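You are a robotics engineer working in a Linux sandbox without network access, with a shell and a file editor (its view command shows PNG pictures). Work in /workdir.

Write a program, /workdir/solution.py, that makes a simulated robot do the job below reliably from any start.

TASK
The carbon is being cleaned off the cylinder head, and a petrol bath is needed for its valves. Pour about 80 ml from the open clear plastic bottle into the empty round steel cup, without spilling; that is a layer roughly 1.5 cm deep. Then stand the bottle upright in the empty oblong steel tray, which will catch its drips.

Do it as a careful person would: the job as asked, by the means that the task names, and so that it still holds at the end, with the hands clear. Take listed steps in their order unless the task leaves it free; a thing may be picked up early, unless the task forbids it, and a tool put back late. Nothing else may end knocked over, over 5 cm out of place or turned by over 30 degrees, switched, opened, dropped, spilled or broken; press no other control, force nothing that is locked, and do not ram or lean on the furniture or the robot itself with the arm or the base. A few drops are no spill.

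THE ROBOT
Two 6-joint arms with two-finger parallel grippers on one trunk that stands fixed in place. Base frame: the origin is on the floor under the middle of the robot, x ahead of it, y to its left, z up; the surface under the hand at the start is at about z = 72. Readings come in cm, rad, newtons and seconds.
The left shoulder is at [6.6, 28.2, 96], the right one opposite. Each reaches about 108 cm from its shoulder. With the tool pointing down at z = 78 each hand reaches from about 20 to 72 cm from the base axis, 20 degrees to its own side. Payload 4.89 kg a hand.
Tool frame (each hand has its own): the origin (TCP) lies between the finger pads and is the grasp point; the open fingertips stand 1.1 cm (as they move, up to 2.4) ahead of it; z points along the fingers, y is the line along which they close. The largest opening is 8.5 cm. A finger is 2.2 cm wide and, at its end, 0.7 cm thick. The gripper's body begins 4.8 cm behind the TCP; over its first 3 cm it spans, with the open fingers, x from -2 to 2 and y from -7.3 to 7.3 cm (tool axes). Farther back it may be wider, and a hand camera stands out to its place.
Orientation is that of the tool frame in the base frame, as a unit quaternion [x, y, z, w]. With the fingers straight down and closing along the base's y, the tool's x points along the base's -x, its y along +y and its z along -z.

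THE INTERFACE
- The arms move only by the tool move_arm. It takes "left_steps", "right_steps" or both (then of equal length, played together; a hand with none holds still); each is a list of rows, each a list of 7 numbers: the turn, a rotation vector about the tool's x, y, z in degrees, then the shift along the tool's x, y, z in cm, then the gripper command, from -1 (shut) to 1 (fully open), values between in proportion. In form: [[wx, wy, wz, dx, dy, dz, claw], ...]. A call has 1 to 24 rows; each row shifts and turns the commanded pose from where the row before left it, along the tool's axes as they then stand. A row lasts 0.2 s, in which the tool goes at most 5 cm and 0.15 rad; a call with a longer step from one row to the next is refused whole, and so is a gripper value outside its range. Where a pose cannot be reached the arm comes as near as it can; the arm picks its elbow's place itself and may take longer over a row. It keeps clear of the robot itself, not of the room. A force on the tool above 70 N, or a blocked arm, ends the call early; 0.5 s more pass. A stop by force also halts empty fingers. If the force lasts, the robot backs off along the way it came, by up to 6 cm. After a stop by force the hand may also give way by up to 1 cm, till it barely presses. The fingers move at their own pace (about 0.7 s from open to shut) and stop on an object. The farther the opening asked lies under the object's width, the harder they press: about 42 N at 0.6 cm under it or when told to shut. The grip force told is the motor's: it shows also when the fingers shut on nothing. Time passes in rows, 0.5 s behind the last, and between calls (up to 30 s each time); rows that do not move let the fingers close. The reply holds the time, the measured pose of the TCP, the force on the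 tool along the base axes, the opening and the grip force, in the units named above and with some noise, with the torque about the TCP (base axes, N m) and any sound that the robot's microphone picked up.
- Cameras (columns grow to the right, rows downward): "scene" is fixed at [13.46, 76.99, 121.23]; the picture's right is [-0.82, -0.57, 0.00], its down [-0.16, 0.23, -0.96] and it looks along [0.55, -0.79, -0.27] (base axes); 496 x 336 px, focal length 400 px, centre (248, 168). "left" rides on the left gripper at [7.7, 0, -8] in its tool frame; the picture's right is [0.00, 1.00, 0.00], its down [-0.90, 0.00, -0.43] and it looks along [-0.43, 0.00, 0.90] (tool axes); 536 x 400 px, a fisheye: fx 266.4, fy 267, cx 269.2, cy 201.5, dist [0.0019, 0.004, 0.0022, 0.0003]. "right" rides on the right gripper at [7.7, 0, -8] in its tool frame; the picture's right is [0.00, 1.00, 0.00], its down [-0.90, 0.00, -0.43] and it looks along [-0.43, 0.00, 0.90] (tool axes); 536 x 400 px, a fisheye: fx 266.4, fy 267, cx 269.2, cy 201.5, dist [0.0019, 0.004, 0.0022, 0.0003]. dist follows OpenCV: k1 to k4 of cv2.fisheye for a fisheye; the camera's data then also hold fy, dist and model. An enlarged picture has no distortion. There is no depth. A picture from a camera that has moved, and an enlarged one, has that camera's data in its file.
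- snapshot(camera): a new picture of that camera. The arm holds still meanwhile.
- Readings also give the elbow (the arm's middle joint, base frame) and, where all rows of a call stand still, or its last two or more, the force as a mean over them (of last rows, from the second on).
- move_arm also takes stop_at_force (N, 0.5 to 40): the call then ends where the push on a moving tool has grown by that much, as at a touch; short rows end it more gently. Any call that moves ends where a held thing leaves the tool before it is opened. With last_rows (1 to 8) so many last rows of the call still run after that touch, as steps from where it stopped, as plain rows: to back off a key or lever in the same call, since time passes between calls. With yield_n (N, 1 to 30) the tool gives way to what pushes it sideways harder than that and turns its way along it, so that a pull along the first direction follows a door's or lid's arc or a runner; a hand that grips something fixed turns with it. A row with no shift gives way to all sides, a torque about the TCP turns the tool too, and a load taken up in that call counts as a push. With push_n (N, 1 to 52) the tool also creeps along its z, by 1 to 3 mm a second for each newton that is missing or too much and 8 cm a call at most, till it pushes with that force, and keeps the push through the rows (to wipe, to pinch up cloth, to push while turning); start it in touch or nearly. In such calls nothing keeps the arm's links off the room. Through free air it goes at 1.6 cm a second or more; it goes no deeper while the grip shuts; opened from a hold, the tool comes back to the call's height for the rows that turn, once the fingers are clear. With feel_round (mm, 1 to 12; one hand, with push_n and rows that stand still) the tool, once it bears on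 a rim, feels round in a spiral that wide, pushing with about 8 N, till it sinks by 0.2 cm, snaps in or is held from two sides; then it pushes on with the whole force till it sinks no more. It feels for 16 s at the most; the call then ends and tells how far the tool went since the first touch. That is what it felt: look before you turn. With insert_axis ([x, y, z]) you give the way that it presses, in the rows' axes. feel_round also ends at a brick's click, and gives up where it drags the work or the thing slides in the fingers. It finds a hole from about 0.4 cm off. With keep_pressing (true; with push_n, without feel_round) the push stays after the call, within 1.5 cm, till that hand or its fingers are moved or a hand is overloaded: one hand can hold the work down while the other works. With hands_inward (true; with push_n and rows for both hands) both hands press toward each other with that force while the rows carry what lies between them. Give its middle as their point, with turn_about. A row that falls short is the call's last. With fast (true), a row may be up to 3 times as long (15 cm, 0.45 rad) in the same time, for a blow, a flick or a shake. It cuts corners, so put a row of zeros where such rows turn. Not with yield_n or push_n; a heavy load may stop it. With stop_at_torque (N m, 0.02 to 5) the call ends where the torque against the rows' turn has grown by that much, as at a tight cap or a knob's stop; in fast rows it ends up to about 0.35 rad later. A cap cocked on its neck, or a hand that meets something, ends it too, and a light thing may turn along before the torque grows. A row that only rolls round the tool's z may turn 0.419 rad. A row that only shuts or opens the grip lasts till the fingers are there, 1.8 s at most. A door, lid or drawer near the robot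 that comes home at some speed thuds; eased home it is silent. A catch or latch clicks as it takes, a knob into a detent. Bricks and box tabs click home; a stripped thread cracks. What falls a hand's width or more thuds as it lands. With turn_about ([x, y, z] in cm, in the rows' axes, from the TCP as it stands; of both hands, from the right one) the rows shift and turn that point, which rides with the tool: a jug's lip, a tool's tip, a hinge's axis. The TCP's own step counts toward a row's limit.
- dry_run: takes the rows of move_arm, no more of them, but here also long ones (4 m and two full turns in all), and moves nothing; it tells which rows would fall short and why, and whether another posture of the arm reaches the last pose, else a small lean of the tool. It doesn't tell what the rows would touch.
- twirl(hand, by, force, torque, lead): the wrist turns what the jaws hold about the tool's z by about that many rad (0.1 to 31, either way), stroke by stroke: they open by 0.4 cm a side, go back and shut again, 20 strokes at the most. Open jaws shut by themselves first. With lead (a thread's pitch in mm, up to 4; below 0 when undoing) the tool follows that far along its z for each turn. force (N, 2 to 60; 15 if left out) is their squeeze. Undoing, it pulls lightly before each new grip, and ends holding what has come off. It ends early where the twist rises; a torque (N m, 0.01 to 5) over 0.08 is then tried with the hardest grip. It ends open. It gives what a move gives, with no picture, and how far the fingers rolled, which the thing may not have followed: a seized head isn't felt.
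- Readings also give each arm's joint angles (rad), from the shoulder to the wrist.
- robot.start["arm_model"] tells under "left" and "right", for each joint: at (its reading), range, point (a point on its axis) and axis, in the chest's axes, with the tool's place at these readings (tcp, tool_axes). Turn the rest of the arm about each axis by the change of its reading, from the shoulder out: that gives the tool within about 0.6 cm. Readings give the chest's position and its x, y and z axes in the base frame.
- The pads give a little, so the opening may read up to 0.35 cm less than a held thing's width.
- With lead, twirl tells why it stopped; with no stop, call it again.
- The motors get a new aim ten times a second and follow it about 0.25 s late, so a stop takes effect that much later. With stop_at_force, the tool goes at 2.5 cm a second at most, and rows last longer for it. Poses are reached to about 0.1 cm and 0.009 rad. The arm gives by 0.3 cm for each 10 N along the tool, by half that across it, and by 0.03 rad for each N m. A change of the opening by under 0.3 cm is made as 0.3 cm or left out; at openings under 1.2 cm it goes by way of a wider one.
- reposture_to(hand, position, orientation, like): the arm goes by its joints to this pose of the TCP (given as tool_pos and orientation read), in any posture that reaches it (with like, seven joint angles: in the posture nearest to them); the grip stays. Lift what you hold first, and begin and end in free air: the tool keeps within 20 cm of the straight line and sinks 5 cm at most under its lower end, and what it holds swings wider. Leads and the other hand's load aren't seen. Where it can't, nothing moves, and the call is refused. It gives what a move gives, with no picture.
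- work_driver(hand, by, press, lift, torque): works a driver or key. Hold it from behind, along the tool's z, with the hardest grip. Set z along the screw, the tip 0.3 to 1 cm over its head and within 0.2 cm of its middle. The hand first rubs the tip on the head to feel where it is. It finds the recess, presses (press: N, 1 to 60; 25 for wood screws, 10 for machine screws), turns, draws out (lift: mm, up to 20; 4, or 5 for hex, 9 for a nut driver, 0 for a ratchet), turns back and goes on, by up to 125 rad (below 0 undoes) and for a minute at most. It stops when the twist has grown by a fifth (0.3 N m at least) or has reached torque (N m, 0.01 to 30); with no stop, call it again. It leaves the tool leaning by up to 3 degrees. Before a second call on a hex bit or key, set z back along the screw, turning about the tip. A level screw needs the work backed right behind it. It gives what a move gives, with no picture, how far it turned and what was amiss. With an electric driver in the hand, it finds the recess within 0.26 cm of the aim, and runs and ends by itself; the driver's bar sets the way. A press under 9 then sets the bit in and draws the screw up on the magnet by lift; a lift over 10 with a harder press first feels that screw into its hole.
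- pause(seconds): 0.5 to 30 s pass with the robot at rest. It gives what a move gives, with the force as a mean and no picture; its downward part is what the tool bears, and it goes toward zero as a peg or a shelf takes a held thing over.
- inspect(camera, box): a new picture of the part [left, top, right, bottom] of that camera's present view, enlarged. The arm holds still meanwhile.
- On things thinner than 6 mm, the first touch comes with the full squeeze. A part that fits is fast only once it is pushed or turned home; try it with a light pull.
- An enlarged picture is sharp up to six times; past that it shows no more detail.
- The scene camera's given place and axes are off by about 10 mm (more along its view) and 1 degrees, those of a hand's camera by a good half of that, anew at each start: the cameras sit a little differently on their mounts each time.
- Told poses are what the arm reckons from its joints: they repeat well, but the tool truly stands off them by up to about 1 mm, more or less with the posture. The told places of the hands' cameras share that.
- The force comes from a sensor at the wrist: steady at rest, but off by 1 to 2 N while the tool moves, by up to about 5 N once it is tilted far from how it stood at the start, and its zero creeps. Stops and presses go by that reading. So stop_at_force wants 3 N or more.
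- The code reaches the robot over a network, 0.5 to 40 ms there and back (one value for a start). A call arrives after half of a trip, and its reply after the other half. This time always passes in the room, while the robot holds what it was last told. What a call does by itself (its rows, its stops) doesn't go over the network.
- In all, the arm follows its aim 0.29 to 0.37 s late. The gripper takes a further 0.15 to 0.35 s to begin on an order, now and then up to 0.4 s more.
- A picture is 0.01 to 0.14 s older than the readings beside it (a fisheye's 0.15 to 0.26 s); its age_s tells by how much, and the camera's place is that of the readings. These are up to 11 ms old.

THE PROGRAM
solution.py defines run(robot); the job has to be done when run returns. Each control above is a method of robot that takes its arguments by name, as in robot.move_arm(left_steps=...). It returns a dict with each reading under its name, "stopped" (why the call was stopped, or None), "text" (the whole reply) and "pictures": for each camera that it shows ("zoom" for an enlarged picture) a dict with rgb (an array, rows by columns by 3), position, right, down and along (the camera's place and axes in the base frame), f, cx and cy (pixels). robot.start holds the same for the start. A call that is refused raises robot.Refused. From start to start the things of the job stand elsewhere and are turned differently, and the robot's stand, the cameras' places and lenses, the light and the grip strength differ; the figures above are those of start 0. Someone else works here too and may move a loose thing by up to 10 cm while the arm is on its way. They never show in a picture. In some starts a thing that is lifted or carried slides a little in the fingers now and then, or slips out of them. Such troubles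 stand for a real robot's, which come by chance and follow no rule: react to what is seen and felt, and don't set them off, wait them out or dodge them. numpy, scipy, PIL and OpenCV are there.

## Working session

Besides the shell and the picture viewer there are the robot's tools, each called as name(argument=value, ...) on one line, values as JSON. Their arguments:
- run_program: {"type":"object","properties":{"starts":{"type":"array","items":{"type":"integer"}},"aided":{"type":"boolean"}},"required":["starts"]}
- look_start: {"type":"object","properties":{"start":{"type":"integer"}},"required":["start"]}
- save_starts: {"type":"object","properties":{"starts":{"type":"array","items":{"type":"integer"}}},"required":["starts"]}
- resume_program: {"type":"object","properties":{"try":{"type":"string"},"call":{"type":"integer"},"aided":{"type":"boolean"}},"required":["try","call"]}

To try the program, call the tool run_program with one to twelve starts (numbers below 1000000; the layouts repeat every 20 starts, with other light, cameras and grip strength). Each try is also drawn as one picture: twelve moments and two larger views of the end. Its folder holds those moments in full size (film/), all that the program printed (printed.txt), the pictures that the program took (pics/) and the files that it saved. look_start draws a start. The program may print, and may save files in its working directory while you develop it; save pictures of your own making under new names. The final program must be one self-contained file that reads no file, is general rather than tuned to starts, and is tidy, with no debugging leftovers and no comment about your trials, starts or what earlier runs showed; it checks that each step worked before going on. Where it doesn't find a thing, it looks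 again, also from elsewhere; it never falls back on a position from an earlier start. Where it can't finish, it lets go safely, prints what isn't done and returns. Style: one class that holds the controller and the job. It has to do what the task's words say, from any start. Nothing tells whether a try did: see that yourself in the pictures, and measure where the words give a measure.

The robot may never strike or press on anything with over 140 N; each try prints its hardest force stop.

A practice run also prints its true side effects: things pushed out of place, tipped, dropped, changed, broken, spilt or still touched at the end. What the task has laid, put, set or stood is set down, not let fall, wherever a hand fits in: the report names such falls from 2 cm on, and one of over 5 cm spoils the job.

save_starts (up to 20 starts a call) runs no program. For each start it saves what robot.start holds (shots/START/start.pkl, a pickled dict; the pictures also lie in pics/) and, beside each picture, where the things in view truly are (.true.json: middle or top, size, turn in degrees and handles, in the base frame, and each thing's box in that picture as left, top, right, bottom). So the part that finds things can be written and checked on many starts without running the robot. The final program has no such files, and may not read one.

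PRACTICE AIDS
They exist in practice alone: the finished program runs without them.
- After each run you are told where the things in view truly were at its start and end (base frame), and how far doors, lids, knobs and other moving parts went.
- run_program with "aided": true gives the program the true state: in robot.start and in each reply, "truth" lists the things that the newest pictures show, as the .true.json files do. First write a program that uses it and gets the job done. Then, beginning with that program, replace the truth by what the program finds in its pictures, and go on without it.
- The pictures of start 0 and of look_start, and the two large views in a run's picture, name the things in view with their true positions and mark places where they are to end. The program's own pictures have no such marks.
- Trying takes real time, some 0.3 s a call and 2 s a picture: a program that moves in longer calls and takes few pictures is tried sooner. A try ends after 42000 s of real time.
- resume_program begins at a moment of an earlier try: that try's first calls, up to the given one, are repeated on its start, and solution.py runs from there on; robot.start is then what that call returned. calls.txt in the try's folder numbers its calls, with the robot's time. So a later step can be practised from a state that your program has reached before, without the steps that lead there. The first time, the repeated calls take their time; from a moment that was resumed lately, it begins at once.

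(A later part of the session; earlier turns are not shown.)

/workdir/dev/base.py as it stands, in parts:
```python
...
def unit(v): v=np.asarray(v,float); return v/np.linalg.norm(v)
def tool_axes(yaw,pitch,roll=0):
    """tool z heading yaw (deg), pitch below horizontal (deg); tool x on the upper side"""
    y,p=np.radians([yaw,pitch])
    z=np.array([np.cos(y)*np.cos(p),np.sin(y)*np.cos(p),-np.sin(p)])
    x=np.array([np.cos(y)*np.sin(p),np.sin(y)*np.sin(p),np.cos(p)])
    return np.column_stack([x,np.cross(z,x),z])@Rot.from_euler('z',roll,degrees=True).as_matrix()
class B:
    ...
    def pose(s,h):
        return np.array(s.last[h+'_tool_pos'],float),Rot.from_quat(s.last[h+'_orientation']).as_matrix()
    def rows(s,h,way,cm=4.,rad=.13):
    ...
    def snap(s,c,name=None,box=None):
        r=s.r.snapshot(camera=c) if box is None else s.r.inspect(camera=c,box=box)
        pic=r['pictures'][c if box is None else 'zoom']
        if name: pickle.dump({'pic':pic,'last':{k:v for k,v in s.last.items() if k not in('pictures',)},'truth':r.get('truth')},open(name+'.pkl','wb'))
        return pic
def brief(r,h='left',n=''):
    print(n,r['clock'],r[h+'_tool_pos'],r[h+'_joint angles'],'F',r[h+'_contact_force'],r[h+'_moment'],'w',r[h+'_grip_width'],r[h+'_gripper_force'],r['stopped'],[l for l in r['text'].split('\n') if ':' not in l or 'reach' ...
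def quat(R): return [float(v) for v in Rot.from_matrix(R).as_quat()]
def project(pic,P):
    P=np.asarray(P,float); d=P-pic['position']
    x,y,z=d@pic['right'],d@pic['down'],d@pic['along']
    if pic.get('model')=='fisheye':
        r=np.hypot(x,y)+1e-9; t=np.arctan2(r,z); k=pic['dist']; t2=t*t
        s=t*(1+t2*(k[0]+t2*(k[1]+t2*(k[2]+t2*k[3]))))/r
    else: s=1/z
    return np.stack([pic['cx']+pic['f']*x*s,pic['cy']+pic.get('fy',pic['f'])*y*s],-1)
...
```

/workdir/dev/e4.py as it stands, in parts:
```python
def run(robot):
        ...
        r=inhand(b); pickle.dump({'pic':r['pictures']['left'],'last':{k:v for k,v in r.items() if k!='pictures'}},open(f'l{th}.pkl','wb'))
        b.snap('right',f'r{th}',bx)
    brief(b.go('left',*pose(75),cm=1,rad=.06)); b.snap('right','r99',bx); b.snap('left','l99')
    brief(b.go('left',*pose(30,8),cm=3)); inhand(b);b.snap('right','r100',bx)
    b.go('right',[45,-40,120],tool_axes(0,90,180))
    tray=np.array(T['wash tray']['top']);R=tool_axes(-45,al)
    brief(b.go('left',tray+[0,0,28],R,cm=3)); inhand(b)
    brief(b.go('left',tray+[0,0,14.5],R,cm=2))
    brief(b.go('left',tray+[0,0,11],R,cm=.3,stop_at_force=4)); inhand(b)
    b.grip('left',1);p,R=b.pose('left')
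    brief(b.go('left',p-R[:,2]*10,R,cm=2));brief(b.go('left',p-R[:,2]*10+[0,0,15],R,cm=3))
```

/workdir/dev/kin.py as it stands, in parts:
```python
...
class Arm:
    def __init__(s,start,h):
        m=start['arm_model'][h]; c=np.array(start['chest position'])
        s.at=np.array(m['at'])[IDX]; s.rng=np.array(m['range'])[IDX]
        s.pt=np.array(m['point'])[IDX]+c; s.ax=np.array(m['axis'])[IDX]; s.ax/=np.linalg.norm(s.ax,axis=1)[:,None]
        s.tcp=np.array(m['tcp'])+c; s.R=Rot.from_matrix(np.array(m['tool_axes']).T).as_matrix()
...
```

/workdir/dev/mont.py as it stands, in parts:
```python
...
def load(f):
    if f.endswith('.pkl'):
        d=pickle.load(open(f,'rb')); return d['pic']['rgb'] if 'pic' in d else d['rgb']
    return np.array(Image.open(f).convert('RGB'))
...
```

View /tmp/m.png

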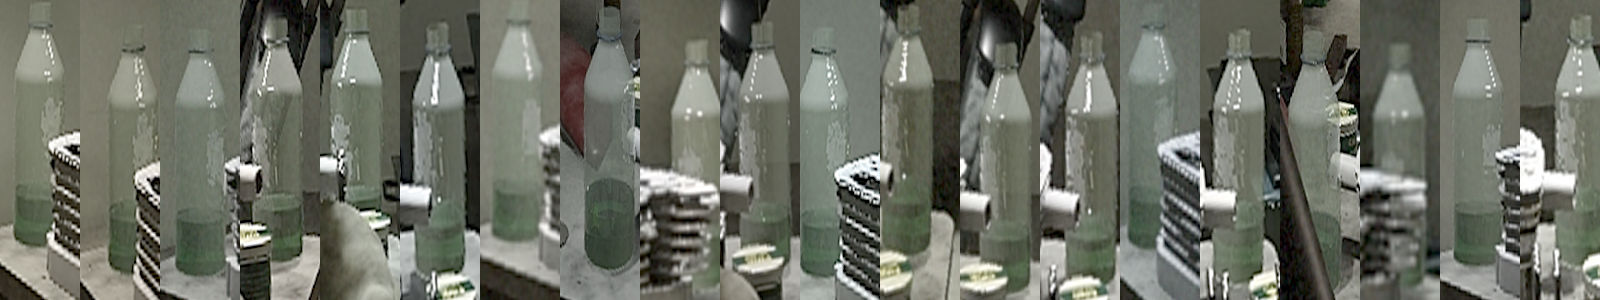

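```bash
cd /workdir; df -h . | tail -1; cat > dev/p1_head.py <<'E'
"""Pour a petrol bath from the clear bottle into the steel cup, then stand the bottle in the tray.

The left hand carries the bottle. The right hand's camera looks into the cup and gauges the depth.
Lengths are in cm and angles in degrees, in the base frame unless said otherwise.
"""
import cv2
import numpy as np
from scipy.ndimage import gaussian_filter1d
from scipy.optimize import least_squares
from scipy.spatial.transform import Rotation

UP = np.array([0.0, 0.0, 1.0])
BENCH = 72.0

# The things of the job.
CUP_HEIGHT, CUP_OUTER, CUP_INNER = 7.5, 4.6, 4.3
CUP_DEPTH, CUP_TAPER = 7.2, 0.025
TRAY_HEIGHT, TRAY_HALF, TRAY_CORNER, TRAY_FLOOR = 4.2, (15.0, 9.4), 3.0, 0.3
BOTTLE_HEIGHT, RING_HEIGHT, RING_RADIUS, MOUTH_RADIUS = 20.0, 18.3, 1.5, 1.25
BOTTLE_PROFILE = ([0.0, 14.2, 18.3, 20.0], [3.1, 3.1, 1.35, 1.25])
BATH_DEPTH, BATH_ML = 1.5, 80.0

# The hand and its grip on the bottle.
CAMERA_PLACE = np.array([7.7, 0.0, -8.0])
WRIST_LENGTH, FULL_OPENING = 24.2, 8.5
GRIP_HEIGHT, GRIP_PITCH, GRIP_OPENING = 12.8, 20.0, 4.8
WRIST_UP = np.array([0.0, 0.3, 1.6, 0.0, -1.57, 0.0])
MOVING_JOINTS = [0, 1, 3, 4, 5, 6]


class PetrolBath:
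    """The controller and the job. A step that cannot be done raises RuntimeError."""

    def __init__(self, robot):
        self.robot = robot
        self.state = robot.start
        self.aim = {hand: self.pose(hand) for hand in ("left", "right")}
        self.claw = {"left": 1.0, "right": 1.0}
        self.camera_shift = {"left": np.zeros(3), "right": np.zeros(3)}
        self.arms = {hand: self.read_arm(hand) for hand in ("left", "right")}
        self.cup = None
        self.tray = None
        self.held = None
        self.depth = 0.0

    # ---------------------------------------------------------------- geometry

    @staticmethod
    def unit(vector):
        return np.asarray(vector, float) / np.linalg.norm(vector)

    @staticmethod
    def level(heading):
        """Horizontal unit vectors for one or more headings."""
        angle = np.radians(heading)
        return np.stack([np.cos(angle), np.sin(angle), np.zeros_like(angle)], -1)

    @staticmethod
    def heading_of(vector):
        return float(np.degrees(np.arctan2(vector[1], vector[0])))

    @staticmethod
    def turn(axis, angle):
        return Rotation.from_rotvec(np.asarray(axis, float) * np.radians(angle)).as_matrix()

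    def tool_axes(self, heading, pitch, roll=0.0):
        """Fingers along the heading, pitched down; with no roll the camera is on top."""
        ahead = self.level(heading)
        upright = np.column_stack([UP, np.cross(ahead, UP), ahead])
        return self.turn(np.cross(UP, ahead), pitch) @ upright @ self.turn(UP, roll)

    def across(self, axis):
        """Two unit vectors square to an axis and to each other."""
        first = self.unit(np.cross(axis, [0.0, 1.0, 0.0]))
        return np.array([first, np.cross(axis, first)])

    # -------------------------------------------------------------- kinematics

    def read_arm(self, hand):
        model = self.state["arm_model"][hand]
        chest = np.array(self.state["chest position"])
        arm = {key: np.array(model[key], float)[MOVING_JOINTS] for key in ("at", "range", "point", "axis")}
        arm["point"] += chest
        arm["tcp"] = np.array(model["tcp"]) + chest
        arm["tool"] = Rotation.from_matrix(np.array(model["tool_axes"]).T).as_matrix()
        return arm

    def forward(self, hand, joints):
        """Tool pose, and a point and the axis of each joint, at these joint angles."""
        arm = self.arms[hand]
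        turns = Rotation.from_rotvec(arm["axis"] * (joints - arm["at"])[:, None]).as_matrix()
        axes, shift, points, directions = np.eye(3), np.zeros(3), [], []
        for point, axis, turn in zip(arm["point"], arm["axis"], turns):
            points.append(axes @ point + shift)
            directions.append(axes @ axis)
            shift = shift + axes @ (point - turn @ point)
            axes = axes @ turn
        return axes @ arm["tcp"] + shift, axes @ arm["tool"], np.array(points), np.array(directions)

    def inverse(self, hand, pose, joints):
        """Joint angles near the given ones that reach the pose, or None."""
        for _ in range(30):
            place, axes, points, directions = self.forward(hand, joints)
            error = np.r_[pose[0] - place, 30 * Rotation.from_matrix(pose[1] @ axes.T).as_rotvec()]
            if np.linalg.norm(error) < 0.05:
                return joints
            jacobian = np.vstack([np.cross(directions, place - points).T, 30 * directions.T])
            step = np.linalg.solve(jacobian.T @ jacobian + 0.5 * np.eye(6), jacobian.T @ error)
            joints = joints + step * min(1.0, 0.4 / np.abs(step).max())
        return None

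    def links(self, hand, joints):
        """Points along the middle of the upper arm, and of the forearm, wrist and hand."""
        place, axes, points, _ = self.forward(hand, joints)
        upper = np.linspace(points[1], points[2] + points[1] - points[0], 7)
        lower = np.vstack([np.linspace(points[2], points[3], 7), points[4],
                           np.linspace(place - (WRIST_LENGTH + 2) * axes[:, 2], place, 6),
                           place + axes @ CAMERA_PLACE])
        return upper, lower

    @staticmethod
    def gap(first, second):
        return np.linalg.norm(first[:, None] - second[None], axis=2).min()

    def room(self, hand, joints):
        """How far a posture is from joint stops, singular wrists and the robot's own body, in rad."""
        arm = self.arms[hand]
        upper, lower = self.links(hand, joints)
        wrist = lower[6:]
        pedestal = np.linspace(arm["point"][0] - 16 * UP, arm["point"][0], 4)
        mast = np.linspace([0, 0, 80], [0, 0, 170], 15)
        beam = np.hypot(np.maximum(wrist[:, 0] - 19, 0), np.maximum(wrist[:, 2] - 80, 0)).min()
        body = min(self.gap(wrist, upper) - 11, self.gap(wrist, pedestal) - 13, self.gap(lower, mast) - 9, beam - 6)
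        stops = min((joints - arm["range"][:, 0]).min(), (arm["range"][:, 1] - joints).min())
        return min(stops, abs(joints[4]) - 0.3, 2.8 - abs(joints[4]), joints[2] - 0.2, body / 20)

    # ------------------------------------------------------------------ motion

    def pose(self, hand):
        return (np.array(self.state[hand + "_tool_pos"], float),
                Rotation.from_quat(self.state[hand + "_orientation"]).as_matrix())

    def joints(self, hand):
        return np.array(self.state[hand + "_joint angles"], float)[MOVING_JOINTS]

    def rows_through(self, hand, poses, cm, degrees):
        """Rows that lead from the commanded pose through the poses in straight legs."""
        place, axes = self.aim[hand]
        rows = []
        for next_place, next_axes in poses:
            shift = np.asarray(next_place, float) - place
            turn = Rotation.from_matrix(axes.T @ next_axes).as_rotvec(degrees=True)
            count = int(np.ceil(max(np.linalg.norm(shift) / cm, np.linalg.norm(turn) / degrees, 0.1)))
            shares = np.array([0.3, 0.7] + [1.0] * (count - 2) + [0.7, 0.3] if count > 3 else [1.0] * count)
            for share in shares / shares.sum():
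                rows.append([*(turn * share), *(axes.T @ shift * share), self.claw[hand]])
                axes = axes @ self.turn(turn, share)
            place = place + shift
        return [[float(value) for value in row] for row in rows]

    def move(self, hand, *poses, cm=4.0, degrees=7.0, touch=None):
        """Move through the poses. Tells whether the hand got there without being stopped."""
        rows = self.rows_through(hand, poses, cm, degrees)
        options = {} if touch is None else {"stop_at_force": touch}
        for first in range(0, len(rows), 24):
            self.state = self.robot.move_arm(**{hand + "_steps": rows[first:first + 24]}, **options)
            if self.state["stopped"] or "out of reach" in self.state["text"]:
                self.aim[hand] = self.pose(hand)
                return False
        self.aim[hand] = (np.asarray(poses[-1][0], float), poses[-1][1])
        return True

    def travel(self, hand, *poses, **pace):
        """A move through free air, which has to arrive."""
        if not self.move(hand, *poses, **pace):
            raise RuntimeError(f"the {hand} hand did not get there ({self.state['stopped'] or 'out of reach'})")

    def shifted(self, hand, shift):
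        return self.aim[hand][0] + shift, self.aim[hand][1]

    def set_opening(self, opening):
        self.claw["left"] = 2 * opening / FULL_OPENING - 1
        self.move("left", self.aim["left"])

    def wait(self, seconds):
        self.state = self.robot.pause(seconds=seconds)

    def raise_wrist(self, pose):
        """Bring the left arm into the posture that carries its wrist above the hand."""
        self.state = self.robot.reposture_to(
            hand="left", position=[float(value) for value in pose[0]],
            orientation=[float(value) for value in Rotation.from_matrix(pose[1]).as_quat()],
            like=[float(value) for value in np.insert(WRIST_UP, 2, 0.0)])
        self.aim["left"] = self.pose("left")
        if self.state["stopped"] or self.joints("left")[4] > 0:
            raise RuntimeError("the left wrist did not turn over")

    # ---------------------------------------------------------------- pictures

    def look(self, hand, box=None):
        """A picture of a hand's camera, enlarged if a box is given, with its place corrected."""
        if box is None:
            picture = dict(self.robot.snapshot(camera=hand)["pictures"][hand])
        else:
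            picture = dict(self.robot.inspect(camera=hand, box=box)["pictures"]["zoom"])
        picture["position"] = picture["position"] + self.pose(hand)[1] @ self.camera_shift[hand]
        return picture

    def look_closely(self, hand, point, radius):
        """An enlarged picture of what lies within the radius of the point."""
        first = self.robot.start["pictures"][hand]
        start_place = np.array(self.robot.start[hand + "_tool_pos"])
        start_axes = Rotation.from_quat(self.robot.start[hand + "_orientation"]).as_matrix()
        place, axes = self.pose(hand)
        as_at_start = start_place + start_axes @ axes.T @ (point - place)
        half = int(np.clip(first["f"] * radius / np.linalg.norm(as_at_start - first["position"]), 45, 180))
        size = np.array(first["rgb"].shape[1::-1])
        column, row = np.clip(self.project(first, as_at_start), half, size - half).astype(int).tolist()
        return self.look(hand, [column - half, row - half, column + half, row + half])

    @staticmethod
    def project(picture, points):
        offset = points - picture["position"]
        x, y, z = offset @ picture["right"], offset @ picture["down"], offset @ picture["along"]
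        if picture.get("model") == "fisheye":
            off_axis = np.hypot(x, y) + 1e-9
            angle = np.arctan2(off_axis, z)
            scale = angle * np.polyval([*picture["dist"][::-1], 1.0], angle ** 2) / off_axis
        else:
            scale = 1 / np.maximum(z, 1e-3)
        return np.stack([picture["cx"] + picture["f"] * x * scale,
                         picture["cy"] + picture.get("fy", picture["f"]) * y * scale], -1)

    def sample(self, picture, image, points):
        """The image's values where a grid of points shows in the picture."""
        pixels = self.project(picture, points).astype(np.float32)
        return cv2.remap(image, pixels[..., 0], pixels[..., 1], cv2.INTER_LINEAR, borderMode=cv2.BORDER_REPLICATE)

    @staticmethod
    def brightness(picture):
        return np.log(picture["rgb"].astype(np.float32).mean(2) + 10)

E
cat > dev/p3_plan.py <<'E'
    # ---------------------------------------------------------------- planning

    def bottle_points(self):
        """Points on the held bottle's skin, in the tool's frame."""
        ring, axis = self.held
        heights = np.r_[np.arange(0, 14), np.arange(14, BOTTLE_HEIGHT + 0.1, 0.5)]
        radii = np.interp(heights, *BOTTLE_PROFILE) + 0.1
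        around = self.level(np.arange(0, 360, 22.5))[:, :2] @ self.across(axis)
        middles = ring + (heights - RING_HEIGHT)[:, None] * axis
        return (middles[:, None] + radii[:, None, None] * around).reshape(-1, 3)

    def hand_points(self):
        """Points on the hull of the fingers, knuckles, body and camera, in the tool's frame."""
        fingers = [(x, y, z) for x in (-1.2, 1.2) for y in (-4.6, 4.6) for z in (2.2, 0, -2)]
        knuckles = [(x, side * y, z) for x in (-2, 2) for side in (-1, 1)
                    for y, z in ((5.5, -2.5), (6.8, -4), (6.8, -6), (6.5, -8), (3, -5))]
        body = [5.2 * out + z * UP for out in self.level(np.arange(0, 360, 30)) for z in range(-8, -31, -4)]
        camera = [(x, y, z) for x in (6.2, 10.2) for y in (-2, 2) for z in (-7.3, -11.3)]
        return np.vstack([fingers, knuckles, body, camera])

    def upright_axes(self, heading):
        """Tool axes along the heading that hold the bottle upright."""
        axis = self.held[1]
        return self.tool_axes(heading, np.degrees(np.arctan2(-axis[2], axis[0])))

    def pouring_pose(self, way, tilt, extra_height=0.0):
        """The pose that holds the lip as low over the cup as hand and bottle allow.

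        A way is the heading toward which the bottle tips, and the hand's heading counted from that.
        """
        ring, bottle_axis = self.held
        ahead = self.level(way[0])
        axes = self.turn(np.cross(UP, ahead), tilt) @ self.upright_axes(way[0] + way[1])
        axis = axes @ bottle_axis
        lip = axes @ ring + (BOTTLE_HEIGHT - RING_HEIGHT) * axis + MOUTH_RADIUS * self.unit(axis * axis[2] - UP)
        place = self.cup - 0.8 * ahead - lip
        points = place + np.vstack([self.bottle_points(), self.hand_points()]) @ axes.T
        outside = np.linalg.norm((points - self.cup)[:, :2], axis=1) - CUP_OUTER - 1.0
        floor = np.maximum(self.cup[2] + 1.2 - 3 * np.maximum(outside, 0), BENCH + 3.0)
        floor[self.over_tray(points, -1.5)] = np.maximum(floor, BENCH + TRAY_HEIGHT + 1.2)[self.over_tray(points, -1.5)]
        return place + UP * ((floor - points[:, 2]).max() + extra_height), axes

    def over_tray(self, points, margin):
        """Which points lie over the tray, at least the margin inside its rim."""
        middle, heading = self.tray
        local = (points - middle) @ self.level(np.array([heading, heading + 90])).T
        return (np.abs(local) < np.array(TRAY_HALF) - margin).all(-1)

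    def choose_way(self):
        """The way of pouring that leaves the arm most room and reaches no farther out than the cup."""
        best, best_room = None, 0.0
        bearing = self.heading_of(self.cup - self.arms["left"]["point"][0])
        for heading in np.arange(-135.0, -20.0, 10.0):
            foot = self.cup - (BOTTLE_HEIGHT + 1) * self.level(heading)
            if foot[0] > max(self.cup[0] + 2.0, 57.0) or not -95 < heading - bearing < -15:
                continue
            for hand_heading in (30.0, 40.0, 50.0, 60.0):
                joints, room = WRIST_UP, 0.45 + hand_heading / 1000
                for tilt in (READY_TILT, 85.0, LAST_TILT):
                    joints = self.inverse("left", self.pouring_pose((heading, hand_heading), tilt), joints)
                    room = -1.0 if joints is None or joints[4] > 0 else min(room, self.room("left", joints))
                    if room <= best_room:
                        break
                else:
                    best, best_room = (heading, hand_heading), room
        if best is None:
            raise RuntimeError("the cup stands where the arm cannot pour into it")
        return best

    def choose_watch(self, way):
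        """A pose of the right hand that sees the cup's far wall down to its floor, clear of the left arm."""
        joints, left_arm = WRIST_UP, []
        for tilt, extra_height in ((READY_TILT, 10.0), (READY_TILT, 0.0), (85.0, 0.0), (LAST_TILT, 0.0)):
            joints = self.inverse("left", self.pouring_pose(way, tilt, extra_height), joints)
            left_arm += self.links("left", joints)
        left_arm = np.vstack(left_arm)
        target = self.cup - UP * CUP_HEIGHT / 2
        best, best_room = None, 0.0
        for heading in np.arange(60.0, 151.0, 10.0):
            camera = target - 24.0 * self.level(heading) + 33.0 * UP
            axes = self.tool_axes(heading, 90.0, 180.0)
            pose = camera - axes @ CAMERA_PLACE, axes
            joints = self.inverse("right", pose, self.arms["right"]["at"])
            if joints is None or pose[0][0] > max(self.cup[0] - 2.0, 55.0):
                continue
            room = min(self.room("right", joints),
                       (self.gap(np.vstack(self.links("right", joints)), left_arm) - 13) / 20,
                       (self.gap(np.linspace(camera, target, 12), left_arm) - 5) / 10)
            if room > best_room:
                best, best_room = pose, room
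        if best is None:
            raise RuntimeError("there is no place from which to watch the cup")
        return best

E
sed -i 's/^MOVING_JOINTS.*/&\nREADY_TILT, FIRST_TILT, LAST_TILT = 55.0, 80.0, 112.0/' dev/p1_head.py
cat > /tmp/t.py <<'E'
import pickle,time,types
exec(open('dev/p1_head.py').read()+open('dev/p3_plan.py').read())
j=PetrolBath(types.SimpleNamespace(start=pickle.load(open('shots/0/start.pkl','rb'))))
ax=np.array([np.cos(np.radians(20)),0,-np.sin(np.radians(20))]); j.held=(5.5*ax,ax); j.tray=(np.array([48,-16,76.2]),0.)
for y in [40,30,20,10,0]:
    row=[]
    for x in [27,32,38,46,55,62,68]:
        j.cup=np.array([x,y,79.5]);t=time.time()
        try:
            w=j.choose_way(); s=f'{w[0]:.0f}/{w[1]:.0f}'
            p=j.choose_watch(w); s+=f' w{j.heading_of(-p[1][:,0]):.0f}'
        except RuntimeError as e: s+=' X' if 'watch' in str(e) else ''; s=s if 'watch' in str(e) else 'none'
        row.append(f'{s:14s}')
    print(y,'|'.join(row),round(time.time()-t,2))
E
python3 /tmp/t.py
```

```text
/dev/vda        252G  1.6G   80G   2% /Traceback (most recent call last):
  File "/tmp/t.py", line 10, in <module>
    w=j.choose_way(); s=f'{w[0]:.0f}/{w[1]:.0f}'
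  File "<string>", line 310, in choose_way
RuntimeError: the cup stands where the arm cannot pour into it

During handling of the above exception, another exception occurred:

Traceback (most recent call last):
  File "/tmp/t.py", line 12, in <module>
    except RuntimeError as e: s+=' X' if 'watch' in str(e) else ''; s=s if 'watch' in str(e) else 'none'
                              ^
NameError: name 's' is not defined
```

```bash
cd /workdir; sed -i "s/t=time.time()$/t=time.time();s='none'/; s/except RuntimeError as e:.*/except RuntimeError as e: s+=' X'/" /tmp/t.py; python3 /tmp/t.py
```

```text
40 none X        |-25/60 X      |-95/30 w140   |-95/30 w120   |-85/60 X      |-95/60 X      |-95/60 X       0.09
30 none X        |-45/50 X      |-115/30 w150  |-105/40 w120  |-95/60 w90    |-95/60 X      |-95/60 X       0.07
20 -75/50 w150   |-115/30 w140  |-115/30 w150  |-115/50 w120  |-95/60 w90    |-95/60 X      |-95/60 X       0.07
10 -85/30 X      |-95/30 X      |-125/30 w140  |-115/50 w120  |-95/30 X      |-95/30 X      |-95/60 X       0.09
0 -105/30 X     |-105/30 X     |-135/30 w130  |-115/60 w120  |-95/40 X      |-95/40 X      |-95/40 X       0.07
```

```bash
cd /workdir; cat > /tmp/t3.py <<'E'
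exec(open('/tmp/t.py').read().split('for y in')[0])
np.set_printoptions(precision=2,suppress=True,linewidth=170)
for cup in [(32,10),(55,0),(62,10),(68,30),(62,40),(32,30)]:
  j.cup=np.array([*cup,79.5]); way=j.choose_way(); print(cup,way)
  joints, left_arm = WRIST_UP, []
  for tilt, e in ((READY_TILT, 10.0), (READY_TILT, 0.0), (85.0, 0.0), (LAST_TILT, 0.0)):
    joints = j.inverse("left", j.pouring_pose(way, tilt, e), joints); left_arm += j.links("left", joints)
  left_arm=np.vstack(left_arm); target=j.cup-UP*3.75
  for D,pitch in((24,90),(30,75)):
    out=[]
    for heading in np.arange(60.0, 151.0, 15.0):
        camera = target - D * j.level(heading) + D*1.33 * UP
        axes = j.tool_axes(heading, pitch, 180.0); pose = camera - axes @ CAMERA_PLACE, axes
        q = j.inverse("right", pose, j.arms["right"]["at"])
        out.append(f'{heading:.0f}:'+('none' if q is None else f"x{pose[0][0]:.0f},r{j.room('right',q):.1f},g{j.gap(np.vstack(j.links('right', q)), left_arm):.0f},s{j.gap(np.linspace(camera, target, 12), left_arm):.0f}"))
    print('  ',' '.join(out))
E
python3 /tmp/t3.py
```

```text
(32, 10) (np.float64(-95.0), 30.0)
   60:x24,r0.6,g3,s2 75:x28,r0.7,g3,s3 90:x32,r0.8,g6,s4 105:x36,r0.9,g9,s5 120:x40,r1.0,g9,s6 135:x44,r1.1,g9,s7 150:x46,r1.0,g10,s7
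   60:x22,r0.7,g13,s2 75:x27,r0.8,g13,s2 90:x32,r0.8,g15,s4 105:x37,r1.0,g17,s5 120:x42,r1.0,g17,s6 135:x46,r1.0,g18,s7 150:x50,r0.9,g19,s8
(55, 0) (np.float64(-95.0), 40.0)
   60:x47,r0.9,g2,s2 75:x51,r1.0,g5,s3 90:x55,r1.1,g9,s5 105:x59,r1.2,g13,s5 120:x63,r1.2,g14,s6 135:x67,r1.0,g14,s7 150:x69,r0.7,g15,s8
   60:x45,r0.9,g11,s2 75:x50,r1.0,g13,s3 90:x55,r1.0,g15,s4 105:x60,r1.0,g18,s5 120:x65,r1.0,g20,s7 135:x69,r0.8,g21,s7 150:x73,r0.5,g21,s8
(62, 10) (np.float64(-95.0), 30.0)
   60:x54,r1.2,g6,s2 75:x58,r1.2,g5,s3 90:x62,r1.2,g6,s4 105:x66,r1.1,g9,s5 120:x70,r0.9,g12,s6 135:x74,r0.7,g15,s7 150:x76,r0.5,g14,s7
   60:x52,r1.1,g12,s2 75:x57,r1.0,g11,s3 90:x62,r1.0,g12,s4 105:x67,r1.0,g14,s5 120:x72,r0.6,g17,s6 135:x76,r0.1,g20,s7 150:none
(68, 30) (np.float64(-95.0), 60.0)
   60:x60,r0.7,g14,s3 75:x64,r0.6,g17,s4 90:x68,r0.4,g18,s5 105:x72,r0.1,g19,s6 120:none 135:none 150:none
   60:x58,r1.0,g18,s3 75:x63,r0.9,g22,s4 90:x68,r0.6,g23,s5 105:x73,r0.1,g24,s6 120:none 135:none 150:none
(62, 40) (np.float64(-95.0), 60.0)
   60:x54,r0.5,g15,s3 75:x58,r0.4,g17,s4 90:x62,r0.2,g18,s5 105:none 120:none 135:none 150:none
   60:x52,r0.8,g19,s3 75:x57,r0.7,g22,s4 90:x62,r0.5,g23,s5 105:none 120:none 135:none 150:none
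(32, 30) (np.float64(-45.0), 50.0)
   60:x24,r0.6,g3,s2 75:x28,r0.7,g3,s2 90:x32,r0.9,g6,s2 105:x36,r1.0,g7,s2 120:x40,r1.1,g8,s2 135:x44,r1.1,g9,s4 150:x46,r0.9,g11,s5
   60:x22,r0.2,g5,s2 75:x27,r0.5,g8,s1 90:x32,r0.8,g13,s1 105:x37,r1.0,g13,s2 120:x42,r1.0,g13,s2 135:x46,r0.9,g15,s4 150:x50,r0.6,g16,s6
```

```bash
cd /workdir; python3 - <<'E'
s=open('dev/p3_plan.py').read()
a=s.index("        target = self.cup - UP * CUP_HEIGHT / 2")
b=s.index("            if room > best_room:\n                best, best_room = pose, room")
s=s[:a]+'''        best, best_room = None, 0.0
        for heading in np.arange(60.0, 151.0, 10.0):
            target = self.cup + CUP_INNER * self.level(heading) - CUP_DEPTH * UP
            camera = target - 34.0 * self.level(heading) + 42.5 * UP
            axes = self.tool_axes(heading, 72.0, 180.0)
            pose = camera - axes @ CAMERA_PLACE, axes
            joints = self.inverse("right", pose, self.arms["right"]["at"])
            if joints is None or pose[0][0] > max(self.cup[0] + 6.0, 62.0):
                continue
            room = min(self.room("right", joints),
                       (self.gap(np.vstack(self.links("right", joints)), left_arm) - 12.5) / 15,
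                       (self.gap(np.linspace(camera, target, 50), left_arm) - 3.0) / 10)
'''+s[b:]
open('dev/p3_plan.py','w').write(s)
E
python3 /tmp/t.py
```

```text
40 none X        |-25/60 X      |-95/30 w130   |-95/30 w120   |-85/60 w110   |-95/60 w100   |-95/60 w90     0.08
30 none X        |-45/50 w150   |-115/30 w140  |-105/40 w130  |-95/60 w110   |-95/60 w100   |-95/60 w100    0.07
20 -75/50 w150   |-115/30 w150  |-115/30 w150  |-115/50 w140  |-95/60 w110   |-95/60 w100   |-95/60 w100    0.07
10 -85/30 w150   |-95/30 w150   |-125/30 w150  |-115/50 w140  |-95/30 w110   |-95/30 w100   |-95/60 w100    0.09
0 -105/30 w150  |-105/30 w150  |-135/30 w140  |-115/60 w140  |-95/40 w110   |-95/40 w100   |-95/40 w100    0.08
```

```bash
cd /workdir; cat > dev/p2_see.py <<'E'
    def fit_circle(self, picture, image, middle, radius, spans, axis=UP):
        """Fit a circle of known radius to the image's maxima across it.

        Returns its middle and the share of its length that lies on such a maximum.
        """
        around = self.level(np.arange(0, 360, 4.0))[:, :2] @ self.across(axis)
        for span in spans:
            offsets = np.linspace(-span, span, 41)
            points = middle + around[:, None] * (radius + offsets)[None, :, None]
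            values = image(self.sample(picture, self.brightness(picture), points), offsets[1] - offsets[0])
            rays = points[np.arange(len(around)), values.argmax(1)] - picture["position"]

            def misses(trial):
                hits = picture["position"] + rays * ((trial - picture["position"]) @ axis / (rays @ axis))[:, None]
                return np.linalg.norm(hits - trial, axis=1) - radius

            fit = least_squares(misses, middle, loss="cauchy", f_scale=span / 8)
            middle = fit.x
        return middle, np.mean(np.abs(fit.fun) < 0.1)

    def fit_rim(self, picture, guess):
        return self.fit_circle(picture, lambda values, step: gaussian_filter1d(values, max(0.04 / step, 0.7), order=1),
                               guess, CUP_INNER, (1.5, 0.8, 0.4, 0.25))

    # ------------------------------------------------------------------- gauge

    def unroll_wall(self, picture, rim):
        """The cup's far wall laid flat, and the depth below the rim of each of its rows."""
        depths = np.arange(3.0, 8.2, 0.02)
        around = self.level(self.heading_of(rim - picture["position"]) + np.linspace(-40, 40, 96))
        points = rim + (CUP_INNER - CUP_TAPER * depths)[:, None, None] * around - depths[:, None, None] * UP
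        return self.sample(picture, picture["rgb"].astype(np.float32), points), depths

    def floor_depth(self, picture, rim):
        """How far below the rim the wall of the empty cup meets its brighter floor."""
        wall, depths = self.unroll_wall(picture, rim)
        bands = np.log(wall.mean(2) + 10).reshape(len(depths), 8, -1).mean(2)
        rise = np.clip(gaussian_filter1d(bands, 3, axis=0, order=1), 0, None)
        rise = (rise / (rise.max(0) + 0.005)).mean(1) * (np.abs(depths - CUP_DEPTH) < 0.6)
        return float(depths[gaussian_filter1d(rise, 2).argmax()])

    def bath_depth(self, picture, rim, floor):
        """Depth of the green petrol on the cup's far wall."""
        wall, depths = self.unroll_wall(picture, rim)
        wall = cv2.GaussianBlur(wall[depths < floor], (0, 0), 1.5)
        green = (wall[..., 1] - (wall[..., 0] + wall[..., 2]) / 2) / (wall.mean(2) + 5)
        green = np.median(green.reshape(len(wall), 8, -1), axis=2)
        green -= np.median(green[:70], axis=0)
        wet = np.clip(green / 0.03 - 1, -1, 1)
        from_floor = np.vstack([np.zeros(8), np.cumsum(wet[::-1], axis=0)])
        return float(np.sort(from_floor.argmax(0))[1:-1].mean() * (depths[1] - depths[0]))

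E
cat > /tmp/t4.py <<'E'
import pickle,time,types
exec(open('dev/p1_head.py').read()+open('dev/p2_see.py').read()+open('dev/p3_plan.py').read())
j=PetrolBath(types.SimpleNamespace(start=pickle.load(open('shots/0/start.pkl','rb'))))
for s,c0 in[(0,[65.2,29.7,79.5]),(6,[66.7,17.9,79.5])]:
    L=lambda n:pickle.load(open(f'runs/005_start{s}/{n}.pkl','rb'))['pic']
    rim,sh=j.fit_rim(L('r86'),np.array(c0)); fl=j.floor_depth(L('r86'),rim); print(rim,sh,fl)
    print([(n,round(j.bath_depth(L(n),rim,fl),2)) for n in ['r86','r90','r92','r93','r94','r95','r96','r98','r99','r100']])
E
python3 /tmp/t4.py
cat > dev/p4_job.py <<'E'
    # ----------------------------------------------------------------- the job

    def grasp_pose(self, ring):
        heading = self.heading_of(ring - self.arms["left"]["point"][0]) + 3.0
        return ring - (RING_HEIGHT - GRIP_HEIGHT) * UP, self.tool_axes(heading, GRIP_PITCH)

    def pick_bottle(self):
        ring = self.find_bottle()
        place, axes = self.grasp_pose(ring)
        ring = self.locate_bottle(ring)
        place, axes = self.grasp_pose(ring)
        self.travel("left", (place - 8 * axes[:, 2], axes))
        self.bottle_stays(ring)
        self.travel("left", (place, axes), cm=0.5, touch=6)
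        self.bottle_stays(ring)
        self.set_opening(GRIP_OPENING)
        self.check_hold()
        self.travel("left", self.shifted("left", 12.5 * UP), cm=2.0)
        self.check_hold()

    def pour(self):
        way = self.choose_way()
        ready = self.pouring_pose(way, READY_TILT, 10.0)
        place, axes = self.aim["left"]
        waiting = np.array([np.clip(ready[0][0], 52, 58), np.clip(ready[0][1], 15, 35), place[2]]), axes
        self.travel("left", waiting, cm=3.0)
        self.check_hold()
        self.travel("right", self.choose_watch(way))
        self.cup = self.find_cup("right")
        way = self.choose_way()
        self.travel("right", self.choose_watch(way))
        self.travel("left", self.pouring_pose(way, READY_TILT, 10.0), cm=2.5, degrees=5)
        self.check_hold()
        self.travel("left", self.pouring_pose(way, READY_TILT + 10), cm=1.5, degrees=3)
        self.check_hold()
        picture = self.look_closely("right", self.cup - 2 * UP, 7.0)
        rim, share = self.fit_rim(picture, self.cup)
        floor = self.floor_depth(picture, rim)
        print("way", way, "rim", rim.round(2), share, "floor", floor)
        tilt = FIRST_TILT
        self.travel("left", self.pouring_pose(way, 72.0), self.pouring_pose(way, tilt), cm=1.0, degrees=2)
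        for _ in range(4):
            history = [(self.state["clock"], self.depth)]
            for _ in range(40):
                depth = self.bath_depth(self.look_closely("right", self.cup - 2 * UP, 7.0), rim, floor)
                history.append((self.state["clock"], depth))
                then, earlier = history[max(len(history) - 4, 0)]
                rate = max(depth - earlier, 0) / max(self.state["clock"] - then, 1.0)
                print(f"({self.state['clock']:.1f} {tilt:.1f} {depth:.2f})", end=" ")
                if depth + 0.8 * rate > BATH_DEPTH - 0.05:
                    break
                step = 3.0 if tilt < 88 and depth < 0.1 else 1.5 if rate < 0.08 else 0.7 if rate < 0.13 else 0.0
                tilt = min(tilt + step, LAST_TILT)
                self.travel("left", self.pouring_pose(way, tilt), cm=1.0, degrees=3.1)
            self.travel("left", self.pouring_pose(way, FIRST_TILT), cm=1.5, degrees=6)
            self.wait(3.0)
            self.depth = self.bath_depth(self.look_closely("right", self.cup - 2 * UP, 7.0), rim, floor)
            print("rest", self.depth)
            self.check_hold()
            if self.depth > BATH_DEPTH - 0.12:
                break
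            self.travel("left", self.pouring_pose(way, tilt - 1), cm=1.0, degrees=3)
        self.travel("left", self.pouring_pose(way, READY_TILT + 10), self.pouring_pose(way, READY_TILT, 10.0),
                    cm=2.0, degrees=3)
        print("after", self.bath_depth(self.look_closely("right", self.cup - 2 * UP, 7.0), rim, floor))

    def stand_in_tray(self):
        self.travel("right", ([42.0, -45.0, 120.0], self.tool_axes(0.0, 90.0, 180.0)))
        self.check_hold()
        middle = self.tray[0]
        axes = self.upright_axes(self.heading_of(middle - self.arms["left"]["point"][0]) + 10.0)
        foot = axes @ (self.held[0] - RING_HEIGHT * self.held[1])
        self.travel("left", (middle + 12 * UP - foot, axes), cm=3.0, degrees=5)
        self.check_hold()
        self.tray = self.find_tray("right")
        floor = self.tray[0] + (TRAY_FLOOR - TRAY_HEIGHT) * UP
        self.travel("left", (floor + 10 * UP - foot, axes), (floor + 1.5 * UP - foot, axes), cm=2.0)
        self.move("left", self.shifted("left", -3 * UP), cm=0.2, touch=3.5)
        self.check_hold()
        self.set_opening(FULL_OPENING)
        self.travel("left", self.shifted("left", -10 * axes[:, 2]), cm=1.5)
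        self.look("left")
        self.travel("left", self.shifted("left", 12 * UP))

    def do_job(self):
        self.cup = self.find_cup("left")
        self.tray = self.find_tray("right")
        self.travel("right", ([42.0, -25.0, 122.0], self.tool_axes(0.0, 90.0, 180.0)))
        self.raise_wrist((np.array([62.0, 25.0, 120.0]), self.tool_axes(-10.0, GRIP_PITCH)))
        self.pick_bottle()
        self.pour()
        self.stand_in_tray()
E
cat > dev/w_aided.py <<'E'


import pickle
class Aided(PetrolBath):
    tag='';n=0;T=None;P=None
    def look(self,hand,box=None):
        r=self.robot.snapshot(camera=hand) if box is None else self.robot.inspect(camera=hand,box=box)
        pic=dict(r['pictures'][hand if box is None else 'zoom'])
        self.T=self.T or {t['name']:t for t in self.robot.start['truth']}
        for t in r['truth']:
            o=self.T.get(t['name']); k='centre' if 'centre' in t else 'top'
            if o and 'bottle' not in t['name'] and np.linalg.norm(np.array(o[k])-t[k])>.8 or o and t['name']=='petrol bottle' and self.held is None and np.linalg.norm(np.array(o[k])-t[k])>.8:
                self.ev.append(f"MOVED {t['name']} {o[k]}->{t[k]} before t={self.state['clock']} {self.tag}")
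            self.T[t['name']]=t
        self.n+=1
        d=dict(pic); d['rgb']=cv2.imencode('.png',pic['rgb'])[1]
        pickle.dump(dict(pic=d,hand=hand,tag=self.tag,truth=dict(self.T),pose={h:self.pose(h) for h in('left','right')},clock=self.state['clock']),open(f'{self.n:03d}_{self.tag or "x"}.pk','wb'))
        self.tag=''
        return pic
    def find_cup(self,hand):
        self.tag='cup';self.look(hand); return np.array([*self.T['steel rinsing cup']['centre'][:2],79.5])
    def find_tray(self,hand):
        self.tag='tray';self.look(hand); t=self.T['wash tray']; return np.array([*t['top'][:2],76.2]),t['yaw']+90
    def ring(self): return np.array(self.T['petrol bottle']['centre'])+8.3*UP
    def find_bottle(self):
        self.tag='far';self.look('left'); self.tag='farz';self.look_closely('left',self.ring()-4*UP,9); return self.ring()
    def locate_bottle(self,ring):
        h=self.heading_of(ring - self.arms["left"]["point"][0]) + 3.0
        for roll in(-70,70,0):
            axes=self.tool_axes(h,GRIP_PITCH,roll)
            self.travel('left',(ring-11*axes[:,2],axes),degrees=8); self.tag='roll'; self.look_closely('left',ring-UP,5)
        return self.ring()
    def bottle_stays(self,ring):
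        self.tag='stay';self.look('left')
    def check_hold(self):
        ax=np.array([np.cos(np.radians(20)),0,-np.sin(np.radians(20))]); self.held=(5.5*ax,ax)
        self.tag='hold';self.look('left'); p,R=self.pose('left'); c=R.T@(np.array(self.T['petrol bottle']['centre'])-p)
        self.hs.append(f"{self.state['clock']:.0f}:{c[0]:.1f},{c[2]:.1f},w{self.state['left_grip_width']:.1f},{self.state['left_gripper_force']:.0f}")
def run(robot):
    j=Aided(robot);j.ev=[];j.hs=[]
    import io,contextlib
    buf=io.StringIO()
    with contextlib.redirect_stdout(buf):
        try: j.do_job()
        except RuntimeError as e: j.ev.append(f'FAIL {e} {j.state["clock"]} {j.state["text"][-300:] if "reach" in str(e) else ""}')
    open('log.txt','w').write(buf.getvalue())
    print(j.ev); print(' '.join(j.hs)); print('depth',j.depth)
E
cat > dev/mk.sh <<'E'
cd /workdir; cat dev/p1_head.py dev/p2_see.py dev/p3_plan.py dev/p4_job.py dev/$1 > solution.py; python3 -m py_compile solution.py
E
sh dev/mk.sh w_aided.py
```

```text
[65.29513559 29.56093272 80.66338228] 0.9444444444444444 7.080000000000004
[('r86', 0.0), ('r90', 0.0), ('r92', 0.0), ('r93', 0.37), ('r94', 0.38), ('r95', 0.71), ('r96', 1.04), ('r98', 1.43), ('r99', 1.26), ('r100', 1.3)]
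[66.458919   16.97452571 80.30689514] 0.8 7.240000000000004
[('r86', 0.0), ('r90', 0.0), ('r92', 0.0), ('r93', 0.09), ('r94', 0.34), ('r95', 0.37), ('r96', 0.63), ('r98', 0.95), ('r99', 1.09), ('r100', 1.07)]
```

run_program(starts=[3,14], aided=true)

```text
start 3: the program ran to its end; ended at 93 s after 90 calls; force stops 0; side effects: none; picture: runs/006_start3/film.png
truly, at the start (base frame, cm): petrol bottle middle [91.6, 16.1, 101.0], turned -90.0 degrees; steel rinsing cup middle [32.3, 14.5, 75.8], turned 22.0 degrees; wash tray top [46.0, -16.0, 72.3], turned -89.0 degrees; cylinder head middle [80.0, 13.3, 96.0], turned -90.0 degrees; T-handle scraper middle [78.2, -0.1, 91.4], turned 177.0 degrees
truly, at the end (base frame, cm): petrol bottle middle [47.8, -17.6, 82.4], turned -121.0 degrees; steel rinsing cup middle [32.3, 14.5, 75.8], turned 22.0 degrees; wash tray top [46.0, -16.0, 72.3], turned -89.0 degrees; steel wash tray middle [46.0, -16.0, 74.1], turned -90.0 degrees; T-handle scraper middle [78.2, -0.1, 91.4], turned 177.0 degrees; cream-handled pick middle [78.5, -2.7, 91.3], turned -6.0 degrees; narrow oily rag middle [76.7, -20.4, 90.1], its own corners [[69.1, -21.5, 88.7], [76.2, -28.1, 89.6], [83.7, -19.7, 92.1], [76.3, -13.1, 91.6]], 76% lying open; small rag middle [74.8, -30.4, 89.8], its own corners [[68.7, -27.3, 89.1], [70.9, -34.7, 87.7], [80.9, -33.4, 90.9], [79.0, -25.5, 90.1]], 79% lying open; split pin middle [67.7, 5.5, 72.1], turned -152.0 degrees
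[]
24:-2.6,1.1,w5.4,22 26:-2.6,1.1,w5.4,23 30:-2.7,1.5,w5.4,23 41:-2.8,1.5,w5.4,23 43:-2.7,1.5,w5.4,23 70:-2.7,1.5,w5.4,22 79:-2.7,1.5,w5.4,22 83:-2.6,1.6,w5.5,22 88:-2.6,1.6,w5.5,22
depth 1.6400000000000015

start 14: the program ran to its end; ended at 94 s after 90 calls; force stops 0; side effects: none; picture: runs/006_start14/film.png
truly, at the start (base frame, cm): petrol bottle middle [91.6, 16.1, 101.0], turned -90.0 degrees; steel rinsing cup middle [49.7, 0.9, 75.8], turned 80.0 degrees; wash tray top [46.0, -16.0, 72.3], turned -88.0 degrees; cylinder head middle [80.0, 13.3, 96.0], turned -90.0 degrees; narrow oily rag middle [76.7, -20.4, 90.1], its own corners [[69.1, -21.5, 88.7], [76.2, -28.1, 89.6], [83.7, -19.7, 92.1], [76.3, -13.1, 91.6]], 76% lying open; T-handle scraper middle [78.2, -0.1, 91.4], turned 177.0 degrees; small rag middle [74.8, -30.3, 89.8], its own corners [[68.7, -27.3, 89.1], [70.9, -34.7, 87.7], [80.9, -33.4, 90.9], [79.0, -25.5, 90.1]], 79% lying open; cream-handled pick middle [78.5, -2.7, 91.3], turned -6.0 degrees; large oily rag middle [88.0, -23.9, 93.0], its own corners [[80.7, -33.1, 89.7], [91.8, -34.9, 89.6], [100.3, -13.8, 92.7], [78.6, -18.8, 90.6]], 29% lying open; steel wash tray middle [46.0, -16.0, 74.1], turned -90.0 degrees; low wooden stool middle [83.2, 9.3, 81.5], turned -90.0 degrees
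truly, at the end (base frame, cm): petrol bottle middle [46.9, -17.1, 82.4], turned -121.0 degrees; steel rinsing cup middle [49.7, 0.9, 75.8], turned 81.0 degrees; wash tray top [46.0, -16.0, 72.3], turned -89.0 degrees; steel wash tray middle [46.0, -16.0, 74.1], turned -90.0 degrees; T-handle scraper middle [78.2, -0.1, 91.4], turned 177.0 degrees; cream-handled pick middle [78.5, -2.7, 91.3], turned -6.0 degrees; narrow oily rag middle [76.7, -20.4, 90.1], its own corners [[69.1, -21.5, 88.7], [76.2, -28.1, 89.6], [83.7, -19.7, 92.1], [76.3, -13.1, 91.6]], 76% lying open; small rag middle [74.8, -30.3, 89.8], its own corners [[68.7, -27.3, 89.1], [70.9, -34.7, 87.7], [80.9, -33.4, 90.9], [79.0, -25.5, 90.1]], 79% lying open; split pin middle [67.7, 5.5, 72.1], turned -152.0 degrees
[]
25:-2.7,1.0,w5.5,30 27:-2.7,0.9,w5.5,29 31:-2.7,1.0,w5.5,29 41:-2.8,1.0,w5.5,29 44:-2.7,1.0,w5.5,29 72:-2.7,1.0,w5.6,28 80:-2.7,1.0,w5.6,28 84:-2.7,1.1,w5.6,28 89:-2.6,1.2,w5.6,29
depth 1.5333333333333348
```

```bash
cd /workdir; ls; ls dev runs; wc -l dev/*.py solution.py
```

```text
__pycache__
dev
pics
runs
shots
solution.py
start0
tab.py
dev:
base.py
cam.py
e1.py
e2.py
e3.py
e4.py
kin.py
mk.sh
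mont.py
p1_head.py
p2_see.py
p3_plan.py
p4_job.py
w_aided.py

runs:
002_start0
003_start0
004_start0
004_start6
005_start0
005_start6
006_start14
006_start3
   72 dev/base.py
   18 dev/cam.py
   21 dev/e1.py
   25 dev/e2.py
   41 dev/e3.py
   46 dev/e4.py
   28 dev/kin.py
   14 dev/mont.py
  243 dev/p1_head.py
   52 dev/p2_see.py
   94 dev/p3_plan.py
   92 dev/p4_job.py
   47 dev/w_aided.py
  528 solution.py
 1321 total
```

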